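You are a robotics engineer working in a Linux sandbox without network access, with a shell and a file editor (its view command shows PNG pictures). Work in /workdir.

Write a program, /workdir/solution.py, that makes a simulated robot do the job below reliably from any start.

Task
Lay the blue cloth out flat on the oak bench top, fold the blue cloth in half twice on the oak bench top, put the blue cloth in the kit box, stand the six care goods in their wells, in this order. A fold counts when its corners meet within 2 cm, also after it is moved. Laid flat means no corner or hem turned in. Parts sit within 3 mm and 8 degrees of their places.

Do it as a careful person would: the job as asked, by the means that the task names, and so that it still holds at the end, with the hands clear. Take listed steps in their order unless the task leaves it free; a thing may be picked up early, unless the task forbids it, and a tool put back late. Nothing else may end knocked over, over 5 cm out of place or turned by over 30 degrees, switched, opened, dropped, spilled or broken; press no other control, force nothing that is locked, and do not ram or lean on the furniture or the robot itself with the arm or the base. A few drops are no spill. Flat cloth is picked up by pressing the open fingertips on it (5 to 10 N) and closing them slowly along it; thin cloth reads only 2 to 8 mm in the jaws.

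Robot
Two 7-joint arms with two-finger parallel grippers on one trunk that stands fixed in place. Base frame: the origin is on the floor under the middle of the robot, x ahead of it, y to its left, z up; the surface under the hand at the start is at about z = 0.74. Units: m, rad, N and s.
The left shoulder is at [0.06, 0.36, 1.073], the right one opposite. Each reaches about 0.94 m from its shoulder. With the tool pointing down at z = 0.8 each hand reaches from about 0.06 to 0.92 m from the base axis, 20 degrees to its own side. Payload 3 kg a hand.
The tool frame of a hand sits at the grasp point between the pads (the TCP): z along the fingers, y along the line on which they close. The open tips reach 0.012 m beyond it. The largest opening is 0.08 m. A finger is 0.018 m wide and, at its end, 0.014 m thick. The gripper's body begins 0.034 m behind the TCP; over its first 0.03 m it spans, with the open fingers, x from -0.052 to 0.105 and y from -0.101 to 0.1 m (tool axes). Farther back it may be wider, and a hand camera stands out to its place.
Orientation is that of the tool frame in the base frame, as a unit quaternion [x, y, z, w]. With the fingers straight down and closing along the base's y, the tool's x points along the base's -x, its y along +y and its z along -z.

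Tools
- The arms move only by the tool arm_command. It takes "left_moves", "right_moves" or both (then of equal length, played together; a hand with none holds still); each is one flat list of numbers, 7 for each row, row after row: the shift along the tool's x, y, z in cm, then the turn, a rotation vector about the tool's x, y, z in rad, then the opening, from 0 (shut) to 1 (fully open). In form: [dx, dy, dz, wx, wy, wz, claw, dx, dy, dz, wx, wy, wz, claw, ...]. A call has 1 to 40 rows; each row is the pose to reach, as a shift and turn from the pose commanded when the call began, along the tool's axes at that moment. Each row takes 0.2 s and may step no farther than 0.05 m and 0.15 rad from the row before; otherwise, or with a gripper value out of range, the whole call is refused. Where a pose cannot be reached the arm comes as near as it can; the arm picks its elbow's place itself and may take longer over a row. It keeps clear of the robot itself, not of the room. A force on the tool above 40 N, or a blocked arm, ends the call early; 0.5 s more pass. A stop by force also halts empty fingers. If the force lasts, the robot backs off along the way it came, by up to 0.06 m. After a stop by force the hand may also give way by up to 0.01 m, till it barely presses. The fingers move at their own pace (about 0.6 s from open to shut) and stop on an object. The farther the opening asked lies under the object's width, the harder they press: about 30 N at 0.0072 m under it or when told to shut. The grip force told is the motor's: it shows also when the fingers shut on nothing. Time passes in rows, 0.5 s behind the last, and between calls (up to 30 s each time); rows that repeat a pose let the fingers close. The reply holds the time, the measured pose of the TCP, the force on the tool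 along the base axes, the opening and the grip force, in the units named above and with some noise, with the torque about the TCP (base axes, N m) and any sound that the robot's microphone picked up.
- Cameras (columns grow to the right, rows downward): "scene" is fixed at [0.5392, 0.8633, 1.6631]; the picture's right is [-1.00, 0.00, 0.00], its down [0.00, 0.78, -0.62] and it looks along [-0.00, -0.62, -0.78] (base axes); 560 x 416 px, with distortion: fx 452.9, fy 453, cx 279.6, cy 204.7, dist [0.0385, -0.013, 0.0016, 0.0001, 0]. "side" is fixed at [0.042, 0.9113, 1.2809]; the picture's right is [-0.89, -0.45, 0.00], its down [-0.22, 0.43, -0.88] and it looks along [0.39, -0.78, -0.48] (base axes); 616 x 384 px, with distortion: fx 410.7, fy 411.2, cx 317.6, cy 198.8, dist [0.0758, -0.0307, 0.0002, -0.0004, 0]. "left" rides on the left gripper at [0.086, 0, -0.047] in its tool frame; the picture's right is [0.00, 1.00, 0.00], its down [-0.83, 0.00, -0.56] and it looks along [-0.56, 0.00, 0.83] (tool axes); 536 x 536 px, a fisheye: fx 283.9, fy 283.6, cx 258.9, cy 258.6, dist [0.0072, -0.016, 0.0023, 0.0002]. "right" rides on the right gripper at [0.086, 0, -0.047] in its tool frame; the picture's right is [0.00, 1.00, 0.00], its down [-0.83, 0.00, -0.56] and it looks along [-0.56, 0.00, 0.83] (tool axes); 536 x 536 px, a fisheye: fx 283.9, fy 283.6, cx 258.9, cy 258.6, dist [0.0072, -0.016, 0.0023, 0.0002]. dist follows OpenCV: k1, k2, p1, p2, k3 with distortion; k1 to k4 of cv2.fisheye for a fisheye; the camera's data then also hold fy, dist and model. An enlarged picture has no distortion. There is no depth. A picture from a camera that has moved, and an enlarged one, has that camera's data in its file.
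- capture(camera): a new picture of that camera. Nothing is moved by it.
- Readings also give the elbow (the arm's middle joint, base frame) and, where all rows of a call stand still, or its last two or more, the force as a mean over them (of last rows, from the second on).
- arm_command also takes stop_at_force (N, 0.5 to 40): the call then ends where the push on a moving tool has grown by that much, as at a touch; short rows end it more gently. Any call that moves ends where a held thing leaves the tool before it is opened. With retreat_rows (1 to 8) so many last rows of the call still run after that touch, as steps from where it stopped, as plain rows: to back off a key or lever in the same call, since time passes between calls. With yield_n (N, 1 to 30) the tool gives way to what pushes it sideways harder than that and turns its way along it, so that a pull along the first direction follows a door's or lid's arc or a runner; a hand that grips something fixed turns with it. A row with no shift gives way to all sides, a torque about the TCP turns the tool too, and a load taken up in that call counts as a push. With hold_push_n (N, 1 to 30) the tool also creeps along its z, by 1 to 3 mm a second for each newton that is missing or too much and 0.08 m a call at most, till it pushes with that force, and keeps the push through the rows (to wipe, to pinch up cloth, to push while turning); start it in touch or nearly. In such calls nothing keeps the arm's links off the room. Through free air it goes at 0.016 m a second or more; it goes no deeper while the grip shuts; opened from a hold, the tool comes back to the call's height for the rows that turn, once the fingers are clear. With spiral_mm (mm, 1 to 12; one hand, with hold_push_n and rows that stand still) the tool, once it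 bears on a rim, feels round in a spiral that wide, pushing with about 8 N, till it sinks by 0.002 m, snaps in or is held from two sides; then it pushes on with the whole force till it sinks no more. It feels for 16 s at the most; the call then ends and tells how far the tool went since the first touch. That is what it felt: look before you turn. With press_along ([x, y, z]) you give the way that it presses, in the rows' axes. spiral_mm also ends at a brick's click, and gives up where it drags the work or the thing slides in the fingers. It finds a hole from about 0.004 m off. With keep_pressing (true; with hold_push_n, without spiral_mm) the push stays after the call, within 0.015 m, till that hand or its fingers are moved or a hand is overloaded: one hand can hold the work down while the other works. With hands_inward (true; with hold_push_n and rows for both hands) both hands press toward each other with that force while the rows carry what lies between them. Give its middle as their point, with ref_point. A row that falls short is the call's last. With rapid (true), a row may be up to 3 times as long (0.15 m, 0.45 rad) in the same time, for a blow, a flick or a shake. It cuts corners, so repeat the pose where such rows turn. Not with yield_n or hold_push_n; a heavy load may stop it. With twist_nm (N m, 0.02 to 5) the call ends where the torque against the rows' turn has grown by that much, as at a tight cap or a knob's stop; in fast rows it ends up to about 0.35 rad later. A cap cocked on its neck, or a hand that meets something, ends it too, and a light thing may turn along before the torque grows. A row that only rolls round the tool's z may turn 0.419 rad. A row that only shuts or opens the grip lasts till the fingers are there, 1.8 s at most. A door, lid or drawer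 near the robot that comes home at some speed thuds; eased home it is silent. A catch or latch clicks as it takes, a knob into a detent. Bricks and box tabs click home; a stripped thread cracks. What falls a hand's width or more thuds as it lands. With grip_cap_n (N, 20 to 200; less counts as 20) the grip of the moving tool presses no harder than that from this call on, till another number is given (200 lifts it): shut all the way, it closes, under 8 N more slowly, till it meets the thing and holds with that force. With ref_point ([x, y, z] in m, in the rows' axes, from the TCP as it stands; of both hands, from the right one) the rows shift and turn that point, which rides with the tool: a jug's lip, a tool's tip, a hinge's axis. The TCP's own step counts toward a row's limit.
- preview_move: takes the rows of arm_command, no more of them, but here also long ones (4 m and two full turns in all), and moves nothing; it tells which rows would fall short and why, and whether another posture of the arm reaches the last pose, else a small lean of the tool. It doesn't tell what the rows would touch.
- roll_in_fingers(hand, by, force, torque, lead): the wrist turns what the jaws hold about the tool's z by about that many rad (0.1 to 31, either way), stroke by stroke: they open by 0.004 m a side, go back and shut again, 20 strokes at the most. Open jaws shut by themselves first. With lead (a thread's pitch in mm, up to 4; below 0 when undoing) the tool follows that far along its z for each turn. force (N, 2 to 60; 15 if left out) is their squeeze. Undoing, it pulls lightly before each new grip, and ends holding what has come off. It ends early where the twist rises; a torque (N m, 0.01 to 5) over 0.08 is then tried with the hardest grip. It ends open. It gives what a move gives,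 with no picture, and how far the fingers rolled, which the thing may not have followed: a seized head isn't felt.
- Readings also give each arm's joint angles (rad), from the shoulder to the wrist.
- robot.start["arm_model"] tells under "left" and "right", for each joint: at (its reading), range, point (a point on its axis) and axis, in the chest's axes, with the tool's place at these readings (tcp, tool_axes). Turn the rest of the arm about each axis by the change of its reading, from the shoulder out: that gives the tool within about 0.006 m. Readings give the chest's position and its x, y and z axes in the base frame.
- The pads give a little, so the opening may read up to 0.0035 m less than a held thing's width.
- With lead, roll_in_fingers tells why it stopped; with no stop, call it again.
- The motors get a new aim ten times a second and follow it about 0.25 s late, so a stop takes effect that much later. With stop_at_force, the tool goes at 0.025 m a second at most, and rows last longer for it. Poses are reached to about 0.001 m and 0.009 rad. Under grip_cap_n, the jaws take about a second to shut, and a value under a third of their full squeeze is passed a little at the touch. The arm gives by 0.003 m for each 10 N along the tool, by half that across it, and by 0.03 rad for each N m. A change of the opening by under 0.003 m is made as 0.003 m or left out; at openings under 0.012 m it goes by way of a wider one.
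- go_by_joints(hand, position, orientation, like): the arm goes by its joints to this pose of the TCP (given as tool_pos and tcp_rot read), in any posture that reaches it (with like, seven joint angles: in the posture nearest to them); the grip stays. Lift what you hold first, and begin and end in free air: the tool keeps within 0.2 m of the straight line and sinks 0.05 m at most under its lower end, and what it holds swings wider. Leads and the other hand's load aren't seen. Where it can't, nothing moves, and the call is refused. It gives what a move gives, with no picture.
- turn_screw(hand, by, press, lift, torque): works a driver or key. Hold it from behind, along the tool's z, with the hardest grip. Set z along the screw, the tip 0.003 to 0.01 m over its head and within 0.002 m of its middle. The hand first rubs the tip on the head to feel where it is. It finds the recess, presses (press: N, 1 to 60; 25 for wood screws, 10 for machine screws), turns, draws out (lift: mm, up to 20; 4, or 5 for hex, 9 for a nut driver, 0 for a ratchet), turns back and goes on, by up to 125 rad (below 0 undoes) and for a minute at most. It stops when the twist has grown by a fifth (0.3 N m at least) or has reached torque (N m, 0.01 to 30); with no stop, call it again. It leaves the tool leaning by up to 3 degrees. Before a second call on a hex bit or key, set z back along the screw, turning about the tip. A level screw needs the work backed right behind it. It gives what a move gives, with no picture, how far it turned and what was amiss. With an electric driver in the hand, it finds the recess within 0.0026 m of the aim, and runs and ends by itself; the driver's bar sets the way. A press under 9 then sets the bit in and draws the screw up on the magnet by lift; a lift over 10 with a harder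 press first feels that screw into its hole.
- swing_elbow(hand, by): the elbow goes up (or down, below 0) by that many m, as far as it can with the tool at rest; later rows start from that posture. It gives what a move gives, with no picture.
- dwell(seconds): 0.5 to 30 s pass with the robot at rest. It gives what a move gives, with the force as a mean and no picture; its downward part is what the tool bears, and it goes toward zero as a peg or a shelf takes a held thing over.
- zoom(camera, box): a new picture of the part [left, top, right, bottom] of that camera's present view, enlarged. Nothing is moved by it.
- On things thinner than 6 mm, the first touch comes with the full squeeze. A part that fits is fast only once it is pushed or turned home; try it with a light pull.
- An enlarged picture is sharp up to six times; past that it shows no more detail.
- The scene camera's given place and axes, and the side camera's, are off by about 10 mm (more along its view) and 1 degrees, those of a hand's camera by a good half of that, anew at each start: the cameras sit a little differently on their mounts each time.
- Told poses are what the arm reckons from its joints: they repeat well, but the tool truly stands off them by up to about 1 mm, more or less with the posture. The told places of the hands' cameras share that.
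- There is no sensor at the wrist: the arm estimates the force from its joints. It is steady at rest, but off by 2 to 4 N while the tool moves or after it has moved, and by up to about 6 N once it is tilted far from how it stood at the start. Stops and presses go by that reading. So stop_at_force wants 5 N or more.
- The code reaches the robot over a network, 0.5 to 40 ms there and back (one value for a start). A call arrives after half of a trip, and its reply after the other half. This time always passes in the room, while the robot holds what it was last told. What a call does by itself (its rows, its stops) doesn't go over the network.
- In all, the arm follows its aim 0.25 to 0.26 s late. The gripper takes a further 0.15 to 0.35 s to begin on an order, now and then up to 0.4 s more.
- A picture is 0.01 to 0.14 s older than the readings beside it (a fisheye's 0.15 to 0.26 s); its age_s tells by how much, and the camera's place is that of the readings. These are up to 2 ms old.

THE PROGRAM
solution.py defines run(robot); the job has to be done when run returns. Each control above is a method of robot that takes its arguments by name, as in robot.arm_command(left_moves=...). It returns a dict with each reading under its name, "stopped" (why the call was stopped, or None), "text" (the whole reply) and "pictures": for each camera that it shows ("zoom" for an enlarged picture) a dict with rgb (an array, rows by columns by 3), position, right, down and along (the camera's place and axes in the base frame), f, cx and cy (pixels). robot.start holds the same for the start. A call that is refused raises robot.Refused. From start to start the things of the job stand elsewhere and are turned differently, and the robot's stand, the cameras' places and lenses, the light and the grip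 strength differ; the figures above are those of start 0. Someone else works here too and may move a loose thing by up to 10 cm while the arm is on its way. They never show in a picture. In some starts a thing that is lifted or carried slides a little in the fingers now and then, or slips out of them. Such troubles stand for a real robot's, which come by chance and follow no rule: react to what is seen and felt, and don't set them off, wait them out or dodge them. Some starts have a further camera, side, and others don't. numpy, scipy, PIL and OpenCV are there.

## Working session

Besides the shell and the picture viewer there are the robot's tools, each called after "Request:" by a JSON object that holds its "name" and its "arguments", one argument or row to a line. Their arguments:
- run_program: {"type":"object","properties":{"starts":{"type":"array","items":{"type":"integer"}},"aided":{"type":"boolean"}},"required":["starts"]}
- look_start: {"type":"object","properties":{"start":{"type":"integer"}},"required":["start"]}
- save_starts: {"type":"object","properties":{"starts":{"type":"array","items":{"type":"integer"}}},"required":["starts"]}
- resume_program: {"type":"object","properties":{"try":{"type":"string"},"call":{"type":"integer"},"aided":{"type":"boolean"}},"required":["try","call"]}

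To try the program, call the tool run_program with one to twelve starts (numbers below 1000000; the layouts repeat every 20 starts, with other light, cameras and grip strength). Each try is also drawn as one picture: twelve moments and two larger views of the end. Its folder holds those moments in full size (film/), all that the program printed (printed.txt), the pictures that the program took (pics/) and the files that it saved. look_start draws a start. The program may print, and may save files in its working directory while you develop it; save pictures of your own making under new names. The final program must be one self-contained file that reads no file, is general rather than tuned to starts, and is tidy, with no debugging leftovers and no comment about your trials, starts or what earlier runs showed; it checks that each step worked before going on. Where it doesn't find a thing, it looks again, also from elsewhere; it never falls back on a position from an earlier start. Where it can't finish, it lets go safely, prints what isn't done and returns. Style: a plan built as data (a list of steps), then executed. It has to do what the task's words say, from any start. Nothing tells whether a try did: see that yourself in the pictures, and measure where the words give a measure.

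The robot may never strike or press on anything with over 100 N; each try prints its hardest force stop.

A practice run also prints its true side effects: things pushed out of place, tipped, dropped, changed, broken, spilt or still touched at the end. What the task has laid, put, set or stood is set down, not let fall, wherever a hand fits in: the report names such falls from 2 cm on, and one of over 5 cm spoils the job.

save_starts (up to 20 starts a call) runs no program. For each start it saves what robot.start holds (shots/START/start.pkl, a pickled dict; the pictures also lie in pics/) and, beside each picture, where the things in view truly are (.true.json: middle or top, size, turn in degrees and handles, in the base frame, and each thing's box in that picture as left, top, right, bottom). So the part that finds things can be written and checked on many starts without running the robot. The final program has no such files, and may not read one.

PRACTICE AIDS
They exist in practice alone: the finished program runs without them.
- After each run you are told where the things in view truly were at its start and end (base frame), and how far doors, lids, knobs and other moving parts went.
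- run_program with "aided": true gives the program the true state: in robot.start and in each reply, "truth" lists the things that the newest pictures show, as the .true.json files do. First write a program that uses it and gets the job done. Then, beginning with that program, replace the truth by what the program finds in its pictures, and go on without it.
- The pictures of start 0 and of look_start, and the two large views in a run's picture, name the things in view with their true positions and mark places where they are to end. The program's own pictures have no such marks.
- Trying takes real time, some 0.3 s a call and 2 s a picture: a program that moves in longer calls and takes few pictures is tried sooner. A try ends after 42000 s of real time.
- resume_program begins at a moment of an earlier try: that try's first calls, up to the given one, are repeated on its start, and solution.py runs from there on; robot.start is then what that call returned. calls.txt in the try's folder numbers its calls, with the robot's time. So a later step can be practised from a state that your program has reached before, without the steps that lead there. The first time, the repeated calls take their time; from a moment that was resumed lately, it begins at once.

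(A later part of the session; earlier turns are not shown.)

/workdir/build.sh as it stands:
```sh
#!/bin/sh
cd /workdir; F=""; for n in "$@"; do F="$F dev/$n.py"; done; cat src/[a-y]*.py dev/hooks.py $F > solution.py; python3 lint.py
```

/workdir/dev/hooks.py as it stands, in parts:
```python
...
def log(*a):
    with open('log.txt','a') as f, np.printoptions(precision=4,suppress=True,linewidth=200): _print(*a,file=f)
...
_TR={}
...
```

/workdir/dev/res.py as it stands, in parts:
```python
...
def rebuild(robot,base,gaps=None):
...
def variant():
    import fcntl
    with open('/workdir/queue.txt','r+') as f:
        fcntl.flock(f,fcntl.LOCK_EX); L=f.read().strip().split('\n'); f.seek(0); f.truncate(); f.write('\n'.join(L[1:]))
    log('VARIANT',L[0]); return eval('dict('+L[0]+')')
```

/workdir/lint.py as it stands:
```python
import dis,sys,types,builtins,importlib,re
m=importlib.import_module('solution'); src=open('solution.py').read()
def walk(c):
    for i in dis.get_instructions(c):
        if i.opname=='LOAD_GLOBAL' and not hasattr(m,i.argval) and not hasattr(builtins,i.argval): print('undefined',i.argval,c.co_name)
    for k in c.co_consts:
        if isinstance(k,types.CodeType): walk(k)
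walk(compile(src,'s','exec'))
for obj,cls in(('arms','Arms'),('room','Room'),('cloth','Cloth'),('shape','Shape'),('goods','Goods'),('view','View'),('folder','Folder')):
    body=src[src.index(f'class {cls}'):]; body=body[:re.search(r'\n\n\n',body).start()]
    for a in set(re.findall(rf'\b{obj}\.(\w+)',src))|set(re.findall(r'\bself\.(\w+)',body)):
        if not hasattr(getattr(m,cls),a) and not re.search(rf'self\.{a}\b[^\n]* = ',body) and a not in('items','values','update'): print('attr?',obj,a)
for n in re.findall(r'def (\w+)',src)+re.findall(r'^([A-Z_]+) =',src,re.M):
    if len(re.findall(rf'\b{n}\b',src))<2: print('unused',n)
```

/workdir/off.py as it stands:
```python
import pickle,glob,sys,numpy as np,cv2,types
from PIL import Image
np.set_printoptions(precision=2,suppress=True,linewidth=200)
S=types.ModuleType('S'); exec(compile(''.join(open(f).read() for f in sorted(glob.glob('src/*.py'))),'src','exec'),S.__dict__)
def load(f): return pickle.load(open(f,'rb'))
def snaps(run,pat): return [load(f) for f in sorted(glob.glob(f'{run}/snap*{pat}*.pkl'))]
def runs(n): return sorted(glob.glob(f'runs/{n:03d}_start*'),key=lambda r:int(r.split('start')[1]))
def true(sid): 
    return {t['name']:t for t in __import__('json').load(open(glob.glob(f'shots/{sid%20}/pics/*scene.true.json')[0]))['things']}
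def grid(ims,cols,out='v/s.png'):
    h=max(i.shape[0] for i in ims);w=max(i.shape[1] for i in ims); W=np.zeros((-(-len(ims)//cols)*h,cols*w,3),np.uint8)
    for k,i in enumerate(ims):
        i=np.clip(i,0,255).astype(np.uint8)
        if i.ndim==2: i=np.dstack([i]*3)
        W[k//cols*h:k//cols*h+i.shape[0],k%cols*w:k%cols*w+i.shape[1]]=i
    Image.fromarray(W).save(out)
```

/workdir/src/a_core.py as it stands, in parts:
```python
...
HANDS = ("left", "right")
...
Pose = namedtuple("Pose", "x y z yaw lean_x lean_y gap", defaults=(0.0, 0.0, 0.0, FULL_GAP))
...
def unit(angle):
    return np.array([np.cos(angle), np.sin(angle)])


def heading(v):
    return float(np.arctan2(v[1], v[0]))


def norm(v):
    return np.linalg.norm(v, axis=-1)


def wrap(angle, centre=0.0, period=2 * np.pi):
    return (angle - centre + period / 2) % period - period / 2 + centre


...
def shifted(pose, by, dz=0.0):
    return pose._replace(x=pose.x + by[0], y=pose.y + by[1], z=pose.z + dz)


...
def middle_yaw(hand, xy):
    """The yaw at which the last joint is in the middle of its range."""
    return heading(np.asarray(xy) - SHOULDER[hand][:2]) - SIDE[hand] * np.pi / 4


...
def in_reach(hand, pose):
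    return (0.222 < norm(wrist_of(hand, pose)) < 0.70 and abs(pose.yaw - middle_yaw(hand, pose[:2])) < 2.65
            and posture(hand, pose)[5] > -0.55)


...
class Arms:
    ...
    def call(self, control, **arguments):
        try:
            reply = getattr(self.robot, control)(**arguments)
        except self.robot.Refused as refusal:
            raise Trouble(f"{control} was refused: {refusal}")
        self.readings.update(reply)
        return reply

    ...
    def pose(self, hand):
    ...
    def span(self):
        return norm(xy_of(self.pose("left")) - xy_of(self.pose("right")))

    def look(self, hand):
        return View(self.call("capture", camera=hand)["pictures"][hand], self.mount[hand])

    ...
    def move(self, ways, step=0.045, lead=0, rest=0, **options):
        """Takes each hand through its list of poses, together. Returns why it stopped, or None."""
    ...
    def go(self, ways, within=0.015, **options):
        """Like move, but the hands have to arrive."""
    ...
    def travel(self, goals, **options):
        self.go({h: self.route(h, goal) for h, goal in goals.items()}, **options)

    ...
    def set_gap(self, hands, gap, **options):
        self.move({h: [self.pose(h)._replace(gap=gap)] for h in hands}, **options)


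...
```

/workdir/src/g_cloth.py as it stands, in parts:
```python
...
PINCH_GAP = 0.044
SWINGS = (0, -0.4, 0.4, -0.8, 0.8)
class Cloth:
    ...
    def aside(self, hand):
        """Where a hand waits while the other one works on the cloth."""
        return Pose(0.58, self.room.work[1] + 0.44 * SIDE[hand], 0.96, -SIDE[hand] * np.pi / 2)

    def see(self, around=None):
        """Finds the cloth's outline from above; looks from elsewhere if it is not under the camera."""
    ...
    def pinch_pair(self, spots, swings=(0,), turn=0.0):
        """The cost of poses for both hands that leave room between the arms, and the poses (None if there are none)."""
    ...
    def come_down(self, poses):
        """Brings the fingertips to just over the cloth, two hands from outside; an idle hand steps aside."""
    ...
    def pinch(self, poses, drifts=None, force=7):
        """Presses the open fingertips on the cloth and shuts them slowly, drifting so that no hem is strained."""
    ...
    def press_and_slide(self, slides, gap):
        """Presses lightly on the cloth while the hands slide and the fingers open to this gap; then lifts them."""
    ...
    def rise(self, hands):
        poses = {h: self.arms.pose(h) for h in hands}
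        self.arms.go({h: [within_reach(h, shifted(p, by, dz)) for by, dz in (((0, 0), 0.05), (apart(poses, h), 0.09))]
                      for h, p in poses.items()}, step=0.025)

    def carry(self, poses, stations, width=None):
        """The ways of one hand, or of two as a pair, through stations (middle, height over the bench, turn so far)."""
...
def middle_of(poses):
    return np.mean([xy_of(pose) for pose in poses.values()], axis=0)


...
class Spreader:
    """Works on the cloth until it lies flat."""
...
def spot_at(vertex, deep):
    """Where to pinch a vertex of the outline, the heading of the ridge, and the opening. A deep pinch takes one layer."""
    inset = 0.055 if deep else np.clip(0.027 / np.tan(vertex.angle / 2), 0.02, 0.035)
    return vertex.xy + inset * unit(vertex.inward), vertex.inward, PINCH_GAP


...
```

```bash
cd /workdir; grep -h "^#11[2-5] " runs/053_start62/log.txt | cut -c1-100; sed -n '112,116p' runs/053_start62/calls.txt | cut -c1-100; for s in 66 69 70 72 61; do grep -B3 -m1 "STEP fold the cloth in half again" runs/053_start$s/log.txt | cut -c1-60 | tr '\n' '|'; grep -A2 -m1 "STEP fold the cloth in half again" runs/053_start$s/log.txt | grep -o "real=[0-9]*"; done; ls runs/053_start62/pics | sed 's/.*_//' | sort | uniq -c; cat t17.py | head -30
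```

```text
#112  n=5  real=1019 clk=237.5 L=[0.6786, 0.2307, 0.8406, 0.7321, 0.003, 0.0033] F=[0.3, 2.2, -0.2] 
#113  n=21  real=1028 clk=242.2 L=[0.5785, 0.5206, 0.9596, -1.5651, 0.0014, -0.0042] F=[-0.9, 1.8, 0
#114 snap25 right see_lay-cloth-flat ([[0.417, -0.06, 0.747], [0.695, -0.064, 0.745], [0.692, 0.211,
#115  n=15  real=1042 clk=247.6 L=[0.4704, 0.1575, 0.7693, -0.7814, 0.0, 0.0] F=[0.3, 1.5, -0.7] o=0
112 237.5 s arm_command
113 242.2 s arm_command
114 242.2 s capture
115 247.6 s arm_command
116 248.5 s arm_command
#107 snap24 right see_fold-cloth-half ([[0.59, -0.063, 0.741|#108 go_by_joints n=0 {'hand': 'right'} real=975 clk=227.6 R|SHAPE f1 area 0.476 frame [144 288] miss 7 | open 0.49 top 0|STEP fold the cloth in half again call 108|real=983
#119  n=10  real=1034 clk=242.0 L=[0.5798, 0.5193, 0.9626, -|#120 snap25 right see_fold-cloth-half ([[0.587, -0.064, 0.74|SHAPE f1 area 0.493 frame [145 291] miss 5 | open 0.49 top 0|STEP fold the cloth in half again call 120|real=1047
#163  n=10  real=1853 clk=366.2 L=[0.5731, 0.0039, 1.0408, -|#164 snap30 left see_fold-cloth-half ([[0.609, 0.224, 0.741]|SHAPE f1 area 0.506 frame [145 290] miss 6 | open 0.51 top 0|STEP fold the cloth in half again call 164|real=1864
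#175  n=10  real=1444 clk=340.4 L=[0.622, 0.0423, 1.0402, -1|#176 snap35 left see_fold-cloth-half ([[0.66, 0.265, 0.741],|SHAPE f1 area 0.514 frame [145 295] miss 6 | open 0.5 top 0.|STEP fold the cloth in half again call 176|real=1457
#239  n=10  real=2966 clk=506.4 L=[0.5734, 0.0031, 1.0401, -|#240 snap43 left see_fold-cloth-half ([[0.613, 0.224, 0.741]|SHAPE f1 area 0.502 frame [144 291] miss 5 | open 0.51 top 0|STEP fold the cloth in half again call 240|real=2978
      6 left.json
      6 left.png
     46 right.json
     46 right.png
      2 scene.json
      2 scene.png
      1 side.json
      1 side.png
from off import *
import re
def room_of(run):
    l=[l for l in open(run+'/log.txt') if l.startswith('edges')][0]; v=np.array(list(map(float,re.findall(r'-?\d+\.\d*',l))))
    r=S.Room(None); r.edges,r.bay,r.work=v[:4],v[4:6],v[6:8]; r.wells={g:r.bay+[0,-.145] for g in S.GOODS}; return r
if __name__=='__main__':
  for a in sys.argv[1:]:
    r,_,ns=a.partition(':'); run=f'runs/{r.replace("/","_start")}'; C=S.Cloth(None,room_of(run))
    for n in ns.split(','):
        d=load(glob.glob(f'{run}/snap{int(n):03d}*')[0]); s=C.outline_in(S.View(d['pic'],d['mount'])); c=np.array(d['cloth']['own_corners'])
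        out=[]
        for t in s.tips():
            k=np.argmin(S.norm(c[:,:2]-t.xy)); out.append(f"{k}: short {t.short*1000:4.1f} true {(t.xy-c[k,:2])@t.outward*1000:4.1f} z {(c[k,2]-.74)*1000:2.0f}")
        print(r,n,f'{s.area/.285**2:.3f}',d['cloth']['lies_open'],d['cloth']['top_z'],' | '.join(sorted(out)))
```

```bash
cd /workdir; cat > dev/k.py <<'E'
V={}
def corners(): return np.array(_TR['blue cloth']['own_corners'])
def tell(tag):
    c=corners(); t=_TR['blue cloth']; log('RES',tag,'open',t['lies_open'],np.int32([1000*norm(c[i]-c[j]) for i,j in((0,1),(1,2),(2,3),(3,0),(0,2),(1,3))]),np.int32(1000*(c-[0,0,.74])).tolist())
def closeup(a,k,tag,size=50):
    TAG[0]=tag; r=a.call('capture',camera='scene'); p=r['pictures']['scene']; tell(tag)
    for cam in('scene','side'):
        p=a.robot.start['pictures'].get(cam) if cam=='side' and 'pictures' in a.robot.start else p
        if cam=='side':
            try: p=a.call('capture',camera='side')['pictures']['side']
            except Trouble: continue
        d=(corners()[k]-p['position']); u=p['cx']+p['f']*(d@p['right'])/(d@p['along']); v=p['cy']+p['f']*(d@p['down'])/(d@p['along'])
        with suppress(Trouble): a.call('zoom',camera=cam,box=[int(u-size),int(v-size),int(u+size),int(v+size)])
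def near_look(a,C,h,k,tag):
    c=corners(); out=unit(heading(c[k,:2]-c[:,:2].mean(0))); yaw=wrap(heading(-out),middle_yaw(h,c[k,:2])); o='right' if h=='left' else 'left'
    for y in(yaw,yaw+np.pi):
        p=Pose(*c[k,:2],.80,wrap(y,middle_yaw(h,c[k,:2])))
        if in_reach(h,p): a.travel({h:p,o:C.aside(o)},rest=1); TAG[0]=tag; a.look(h); return
def run(robot):
    V.update(variant()); a,room,C=rebuild(robot,'053_start62'); Sp=Spreader(C); TAG[0]='see'; s=C.see(room.work); tell('begin')
    c=corners(); vs=[min(s.vertices,key=lambda v:norm(v.xy-c[k,:2])) for k in(2,1)]
    poses=C.pinch_pair([spot_at(v,False) for v in vs],SWINGS)[1]; C.pinch(poses); m=middle_of(poses); turn=0; start=np.array([.72,.1]); way=np.array([-1.,0])
    a.go(C.carry(poses,[(m+(start-m)*k**2,.1+.24*k**.5,0) for k in np.linspace(.1,1,5)],a.span()),within=.04,rest=3); w=a.span()
    closeup(a,3,'hang')
    for rep in range(2):
        now={h:a.pose(h) for h in HANDS}
        a.move({h:[shifted(now[h],(dx,0),dz) for dx,dz in([(-.06,0),(.06,0)]*3+[(0,0)] if rep==0 else [(0,.09),(0,-.03)]*3+[(0,0)])] for h in HANDS},step=.13,rest=4,rapid=True)
        closeup(a,3,f'shake{rep}')
    start=np.array([.78,.1]); end=room.work+way*.11
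    a.go(C.carry(poses,[(start+(end-start)*k,h,0) for k,h in((0,.29),(.35,.235),(.92,.035),(1,.03))],w),step=.035); a.set_gap(HANDS,PINCH_GAP); C.rise(HANDS)
    TAG[0]='see'; s=C.see(room.work); tell('over'); near_look(a,C,'left',3,'near')
    for rep in range(2):
        c=corners(); out=unit(heading(c[3,:2]-c[1,:2])); edge=((s.points-c[3,:2])@out).max(); log('RES edge',edge)
        if edge<.008: break
        poses=C.pinch_pair([(c[3,:2]+.004*out,heading(out),0.),(c[3,:2]-.22*out,heading(out),0.)],SWINGS)[1]; C.come_down(poses)
        C.press_and_slide({'left':out*(2*edge+.005),'right':out*0},0.); TAG[0]='see'; s=C.see(room.work); tell('slid'); near_look(a,C,'left',3,'near')
E
./build.sh res k; echo 'a=1' > queue.txt
```

```text
attr? room min
attr? goods get
unused start_id
unused thing
unused report
```

Request:
{"name": "resume_program", "arguments": {
  "try": "053_start62",
  "call": 114,
  "aided": true
}}

```text
start 62: the program crashed; ended at 260 s after 6 calls; force stops 0; side effects: kit cloth is still touched; picture: runs/054_start62/film.png
truly, at the start (base frame, m): blue cloth middle [0.53, 0.279, 0.759], its own corners [[0.459, 0.334, 0.76], [0.521, 0.277, 0.74], [0.5, 0.222, 0.742], [0.576, 0.364, 0.741]], 26% lying open; oak bench top top [0.59, -0.09, 0.74], turned -90.0 degrees; kit box top [0.5, -0.268, 0.744], turned -90.0 degrees; teal wash bottle middle [0.283, -0.321, 0.775], turned 44.0 degrees; yellow wax stick middle [0.377, -0.058, 0.768], turned -34.0 degrees; pink polish jar middle [0.299, -0.205, 0.761], turned 108.0 degrees; red dusting brush middle [0.355, -0.404, 0.768], turned 11.0 degrees; green silk reel middle [0.36, -0.578, 0.763], turned 87.0 degrees; purple pearl vial middle [0.33, -0.513, 0.765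], turned -81.0 degrees; navy kit box middle [0.5, -0.32, 0.753], turned -90.0 degrees; purple seed bead jar middle [0.875, 0.23, 0.782], turned -81.0 degrees; green seed bead jar middle [0.885, 0.32, 0.782], turned -90.0 degrees; orange seed bead jar middle [0.87, 0.41, 0.782], turned -99.0 degrees
truly, at the end (base frame, m): blue cloth middle [0.559, 0.077, 0.744], its own corners [[0.422, -0.062, 0.745], [0.705, -0.056, 0.742], [0.69, 0.215, 0.773], [0.462, 0.175, 0.741]], 88% lying open; oak bench top top [0.59, -0.09, 0.74], turned -90.0 degrees; kit box top [0.5, -0.268, 0.744], turned -90.0 degrees; teal wash bottle middle [0.283, -0.321, 0.775], turned 44.0 degrees; yellow wax stick middle [0.5, -0.538, 0.768], turned -99.0 degrees; pink polish jar middle [0.299, -0.205, 0.761], turned 108.0 degrees; red dusting brush middle [0.355, -0.404, 0.768], turned 11.0 degrees; green silk reel middle [0.36, -0.578, 0.763], turned 87.0 degrees; purple pearl vial middle [0.33, -0.513, 0.765], turned -81.0 degrees; purple seed bead jar middle [0.875, 0.23, 0.782], turned -81.0 degrees; green seed bead jar middle [0.885, 0.32, 0.782], turned -90.0 degrees; orange seed bead jar middle [0.87, 0.41, 0.782], turned -99.0 degrees; navy kit box middle [0.5, -0.32, 0.753], turned -90.0 degrees
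Traceback (most recent call last):
  File "solution.py", line 1836, in run
    poses=C.pinch_pair([spot_at(v,False) for v in vs],SWINGS)[1]; C.pinch(poses); m=middle_of(poses); turn=0; start=np.array([.72,.1]); way=np.array([-1.,0])
                                                                  ~~~~~~~^^^^^^^
  File "solution.py", line 1388, in pinch
    self.check_hold(poses)
    ~~~~~~~~~~~~~~~^^^^^^^
  File "solution.py", line 1406, in check_hold
    raise Trouble("the cloth is not in the fingers")
<run_path>.Trouble: the cloth is not in the fingers
```

```bash
cd /workdir; sed -e 's/real=[0-9]* //' -e 's/ e=[-0-9.]* q3=[-0-9.]*//g' runs/054_start62/log.txt | cut -c1-300
```

```text
VARIANT a=1
#1  n=4  clk=243.8 L=[0.5802, 0.52, 0.9602, -1.5722, 0.0014, -0.0014] F=[-1.4, 0.0, -0.8] o=0.0801 g=0.0 R=[0.5087, 0.113, 1.0405, 1.5693, -0.006, -0.4505] F=[3.6, 0.4, -0.4] o=0.0798 g=0.0
#2 snap1 right see ([[0.417, -0.06, 0.747], [0.695, -0.064, 0.745], [0.692, 0.211, 0.75], [0.449, 0.175, 0.741]], 0.95, 0.751)
RES begin open 0.95 [278 275 245 237 386 343] [[417, -60, 7], [695, -64, 5], [692, 211, 10], [449, 175, 1]]
#3  n=15  clk=248.8 L=[0.67, 0.1953, 0.7695, -2.3379, -0.0026, 0.0011] F=[2.4, 0.8, 1.4] o=0.0441 g=0.0 R=[0.6759, -0.0474, 0.7715, 2.5386, 0.005, 0.0026] F=[1.4, 1.3, 2.3] o=0.0437 g=0.1
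#4  n=2  clk=249.8 L=[0.6703, 0.1953, 0.7578, -2.3449, 0.0037, 0.0016] F=[-0.8, 0.0, 1.9] o=0.0441 g=0.0 R=[0.6726, -0.0482, 0.758, 2.5386, 0.005, 0.0026] F=[1.4, 0.5, 3.5] o=0.0437 g=0.0
#5  n=18 {'hold_push_n': 7} clk=258.9 L=[0.6712, 0.1941, 0.7536, -2.336, 0.0005, -0.0063] F=[0.7, -1.9, 7.1] o=0.0046 g=2.9 R=[0.6753, -0.0468, 0.7536, 2.5278, 0.002, -0.0069] F=[2.6, 1.7, 7.0] o=0.0 g=16.7
#6  n=1  clk=260.1 L=[0.6702, 0.1954, 0.7809, -2.336, -0.004, -0.006] F=[0.5, 0.3, 0.6] o=0.0021 g=20.9 R=[0.6749, -0.0485, 0.781, 2.5278, -0.0012, -0.0038] F=[-0.1, -0.7, 1.3] o=0.0 g=16.4
```

```bash
cd /workdir; sed -i 's/C.pinch_pair(\[spot_at(v,False) for v in vs\],SWINGS)/C.pinch_pair([(v.xy+.035*unit(v.inward),v.inward,PINCH_GAP) for v in vs],SWINGS)/' dev/k.py; ./build.sh res k >/dev/null; echo 'a=1' > queue.txt
```

```text
(no output)
```

Request:
{"name": "resume_program", "arguments": {
  "try": "053_start62",
  "call": 114,
  "aided": true
}}

```text
start 62: the program crashed; ended at 262 s after 6 calls; force stops 0; side effects: kit cloth is still touched; picture: runs/055_start62/film.png
truly, at the start (base frame, m): blue cloth middle [0.53, 0.279, 0.759], its own corners [[0.459, 0.334, 0.76], [0.521, 0.277, 0.74], [0.5, 0.222, 0.742], [0.576, 0.364, 0.741]], 26% lying open; oak bench top top [0.59, -0.09, 0.74], turned -90.0 degrees; kit box top [0.5, -0.268, 0.744], turned -90.0 degrees; teal wash bottle middle [0.283, -0.321, 0.775], turned 44.0 degrees; yellow wax stick middle [0.377, -0.058, 0.768], turned -34.0 degrees; pink polish jar middle [0.299, -0.205, 0.761], turned 108.0 degrees; red dusting brush middle [0.355, -0.404, 0.768], turned 11.0 degrees; green silk reel middle [0.36, -0.578, 0.763], turned 87.0 degrees; purple pearl vial middle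 [0.33, -0.513, 0.765], turned -81.0 degrees; navy kit box middle [0.5, -0.32, 0.753], turned -90.0 degrees; purple seed bead jar middle [0.875, 0.23, 0.782], turned -81.0 degrees; green seed bead jar middle [0.885, 0.32, 0.782], turned -90.0 degrees; orange seed bead jar middle [0.87, 0.41, 0.782], turned -99.0 degrees
truly, at the end (base frame, m): blue cloth middle [0.559, 0.079, 0.744], its own corners [[0.422, -0.062, 0.745], [0.705, -0.05, 0.742], [0.695, 0.2, 0.773], [0.461, 0.176, 0.741]], 88% lying open; oak bench top top [0.59, -0.09, 0.74], turned -90.0 degrees; kit box top [0.5, -0.268, 0.744], turned -90.0 degrees; teal wash bottle middle [0.283, -0.321, 0.775], turned 44.0 degrees; yellow wax stick middle [0.5, -0.538, 0.768], turned -99.0 degrees; pink polish jar middle [0.299, -0.205, 0.761], turned 108.0 degrees; red dusting brush middle [0.355, -0.404, 0.768], turned 11.0 degrees; green silk reel middle [0.36, -0.578, 0.763], turned 87.0 degrees; purple pearl vial middle [0.33, -0.513, 0.765], turned -81.0 degrees; purple seed bead jar middle [0.875, 0.23, 0.782], turned -81.0 degrees; green seed bead jar middle [0.885, 0.32, 0.782], turned -90.0 degrees; orange seed bead jar middle [0.87, 0.41, 0.782], turned -99.0 degrees; navy kit box middle [0.5, -0.32, 0.753], turned -90.0 degrees
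Traceback (most recent call last):
  File "solution.py", line 1836, in run
    poses=C.pinch_pair([(v.xy+.035*unit(v.inward),v.inward,PINCH_GAP) for v in vs],SWINGS)[1]; C.pinch(poses); m=middle_of(poses); turn=0; start=np.array([.72,.1]); way=np.array([-1.,0])
                                                                                               ~~~~~~~^^^^^^^
  File "solution.py", line 1388, in pinch
    self.check_hold(poses)
    ~~~~~~~~~~~~~~~^^^^^^^
  File "solution.py", line 1406, in check_hold
    raise Trouble("the cloth is not in the fingers")
<run_path>.Trouble: the cloth is not in the fingers
```

```bash
cd /workdir; sed -e 's/real=[0-9]* //' -e 's/ e=[-0-9.]* q3=[-0-9.]*//g' runs/055_start62/log.txt | cut -c1-300 | tail -3; grep -h "hold_push_n': 7" runs/053_start*/log.txt | grep -o "o=[0-9.]* g=[0-9.]*" | awk '{print $1}' | sort | uniq -c | tr '\n' ' ' | tr -s ' '; grep -h "^hold" runs/053_start*/log.txt | grep -o "0\.[0-9]*" | sort | uniq -c | tr '\n' ' ' | tr -s ' '; ls runs/055_start62/film
```

```text
#4  n=2  clk=249.8 L=[0.6671, 0.1907, 0.7573, -2.3709, -0.0008, 0.0019] F=[-0.6, -0.1, 1.4] o=0.0441 g=0.0 R=[0.6674, -0.0439, 0.7579, 2.4393, 0.0014, 0.0038] F=[1.1, 0.0, 3.4] o=0.0437 g=0.1
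#5  n=18 {'hold_push_n': 7} clk=261.1 L=[0.669, 0.1903, 0.7535, -2.3728, -0.0015, -0.0071] F=[1.7, -2.2, 5.7] o=0.0021 g=21.2 R=[0.6684, -0.0422, 0.7535, 2.4437, 0.0017, -0.007] F=[2.4, 0.1, 6.3] o=0.0 g=16.0
#6  n=1  clk=261.8 L=[0.6677, 0.192, 0.7794, -2.3728, -0.0056, -0.0023] F=[-0.5, -1.1, 1.2] o=0.0021 g=20.6 R=[0.6677, -0.0429, 0.7798, 2.4411, -0.0053, -0.0087] F=[1.9, 0.2, 0.0] o=0.0 g=16.5
 8 o=0.0 1 o=0.001 1 o=0.0012 2 o=0.0013 2 o=0.0014 4 o=0.0016 3 o=0.0017 9 o=0.0018 5 o=0.0019 52 o=0.002 32 o=0.0021 48 o=0.0022 25 o=0.0023 25 o=0.0024 6 o=0.0025 7 o=0.0026 7 o=0.0027 4 o=0.0028 4 o=0.0029 3 o=0.003 6 o=0.0031 4 o=0.0032 1 o=0.0033 5 o=0.0034 3 o=0.0035 3 o=0.0036 1 o=0.0038 2 o=0.0039 1 o=0.004 1 o=0.0041 3 o=0.0042 4 o=0.0043 2 o=0.0044 3 o=0.0046 3 o=0.0047 2 o=0.0048 3 o=0.005 1 o=0.0051 4 o=0.0053 3 o=0.0055 2 o=0.0056 1 o=0.0058 4 o=0.0059 2 o=0.0062 1 o=0.0063 2 o=0.0064 1 o=0.0065 5 o=0.0066 2 o=0.0069 1 o=0.007 1 o=0.0072 4 o=0.0073 1 o=0.0074 3 o=0.0076 2 o=0.0078 1 o=0.0081 3 o=0.0083 2 o=0.0084 2 o=0.0085 1 o=0.0086 2 o=0.0087 1 o=0.0089 1 o=0.0091 1 o=0.0094 1 o=0.0096 1 o=0.0098 2 o=0.01 1 o=0.0101 3 o=0.0102 2 o=0.0104 1 o=0.0109 2 o=0.0112 1 o=0.0116 1 o=0.026 1 o=0.0264 1 o=0.0267 1 o=0.0271  15 0.0 1 0.0009 1 0.0012 2 0.0013 2 0.0014 4 0.0016 5 0.0017 17 0.0018 10 0.0019 86 0.002 33 0.0021 47 0.0022 29 0.0023 37 0.0024 13 0.0025 17 0.0026 22 0.0027 4 0.0028 12 0.0029 5 0.003 5 0.0031 7 0.0032 2 0.0033 5 0.0035 2 0.0036 1 0.0037 1 0.0038 2 0.0039 1 0.004 1 0.0042 4 0.0043 3 0.0046 1 0.0047 1 0.0053 1 0.0054 1 0.0055 1 0.0062 1 0.0066 1 0.0073 1 0.0074 2 0.0079 3 0.0081 2 0.0083 1 0.0084 1 0.0087 1 0.0088 1 0.0092 1 0.0098 1 0.0101 1 0.0102 1 0.0103 1 0.0104 1 0.0109 4 0.0112 00_242s.png
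01_242s.png
02_242s.png
03_261s.png
04_261s.png
05_261s.png
06_261s.png
07_261s.png
08_261s.png
09_262s.png
10_262s.png
11_262s.png
```

View /workdir/runs/055_start62/film.png

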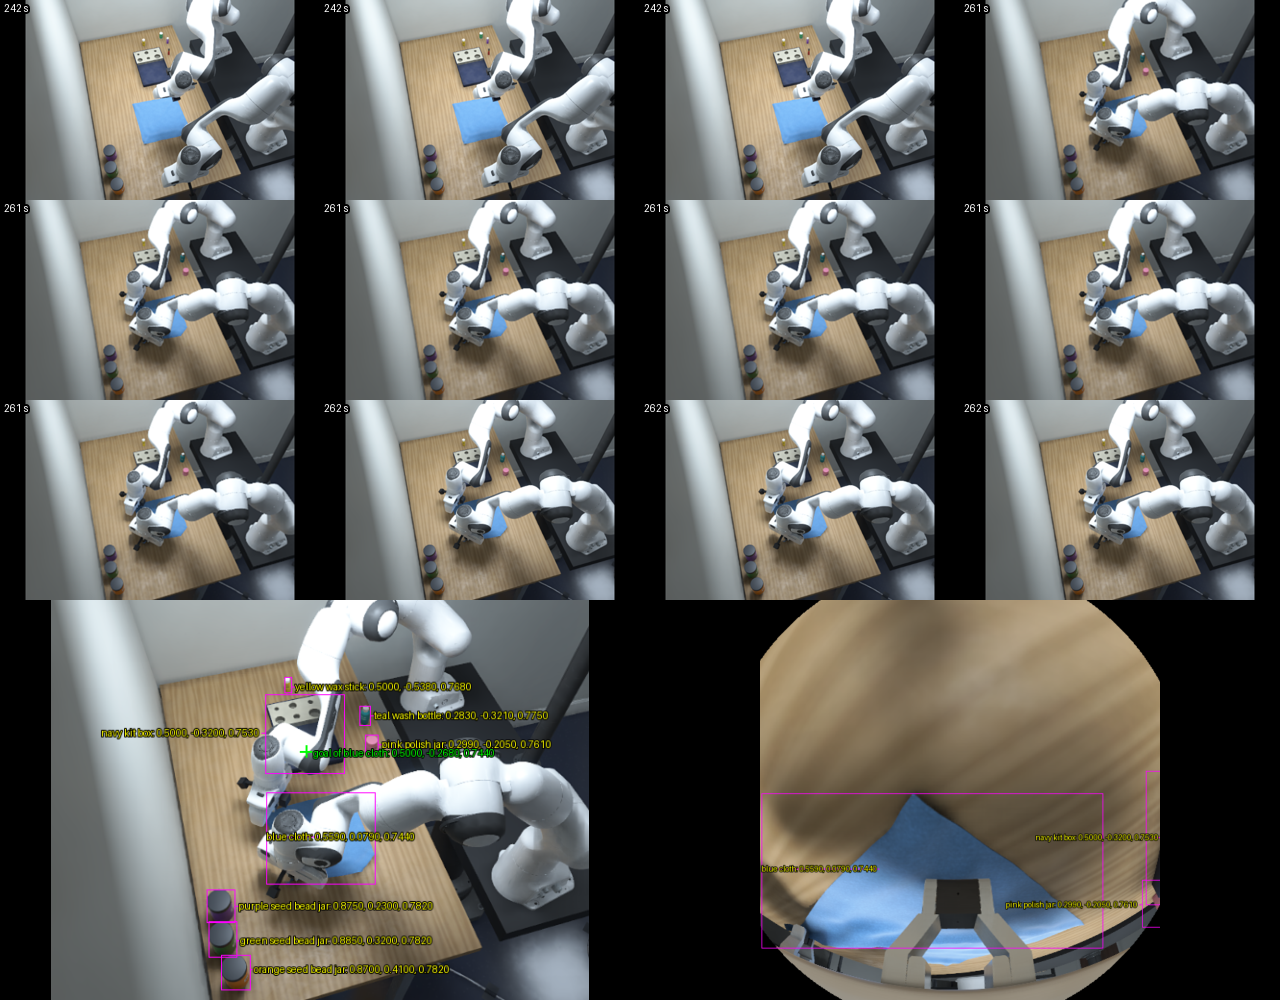

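```bash
cd /workdir; ls; wc -l src/*.py; cat build.sh; nproc
```

```text
build.sh
cam.py
dev
kin.py
lg.sh
lint.py
m1.txt
m2.txt
mock.py
mock2.py
mounts6.pkl
off.py
pics
queue.txt
r.sh
runs
sh2.py
sheet.py
shots
solution.py
src
src_037
src_old
start0
sumrun.sh
sumstarts.py
t1.py
t10.py
t11.py
t12.py
t13.py
t14.py
t15.py
t16.py
t17.py
t18.py
t19.py
t2.py
t20.py
t21.py
t22.py
t23.py
t24.py
t25.py
t26.py
t27.py
t28.py
t29.py
t3.py
t30.py
t31.py
t32.py
t33.py
t34.py
t35.py
t36.py
t37.py
t4.py
t5.py
t6.py
t7.py
t8.py
t9.py
v
  388 src/a_core.py
   63 src/b_bench.py
  220 src/c_find.py
  107 src/d_shape.py
  191 src/e_room.py
  324 src/f_goods.py
  398 src/g_cloth.py
   60 src/h_plan.py
 1751 total
#!/bin/sh
cd /workdir; F=""; for n in "$@"; do F="$F dev/$n.py"; done; cat src/[a-y]*.py dev/hooks.py $F > solution.py; python3 lint.py
2
```

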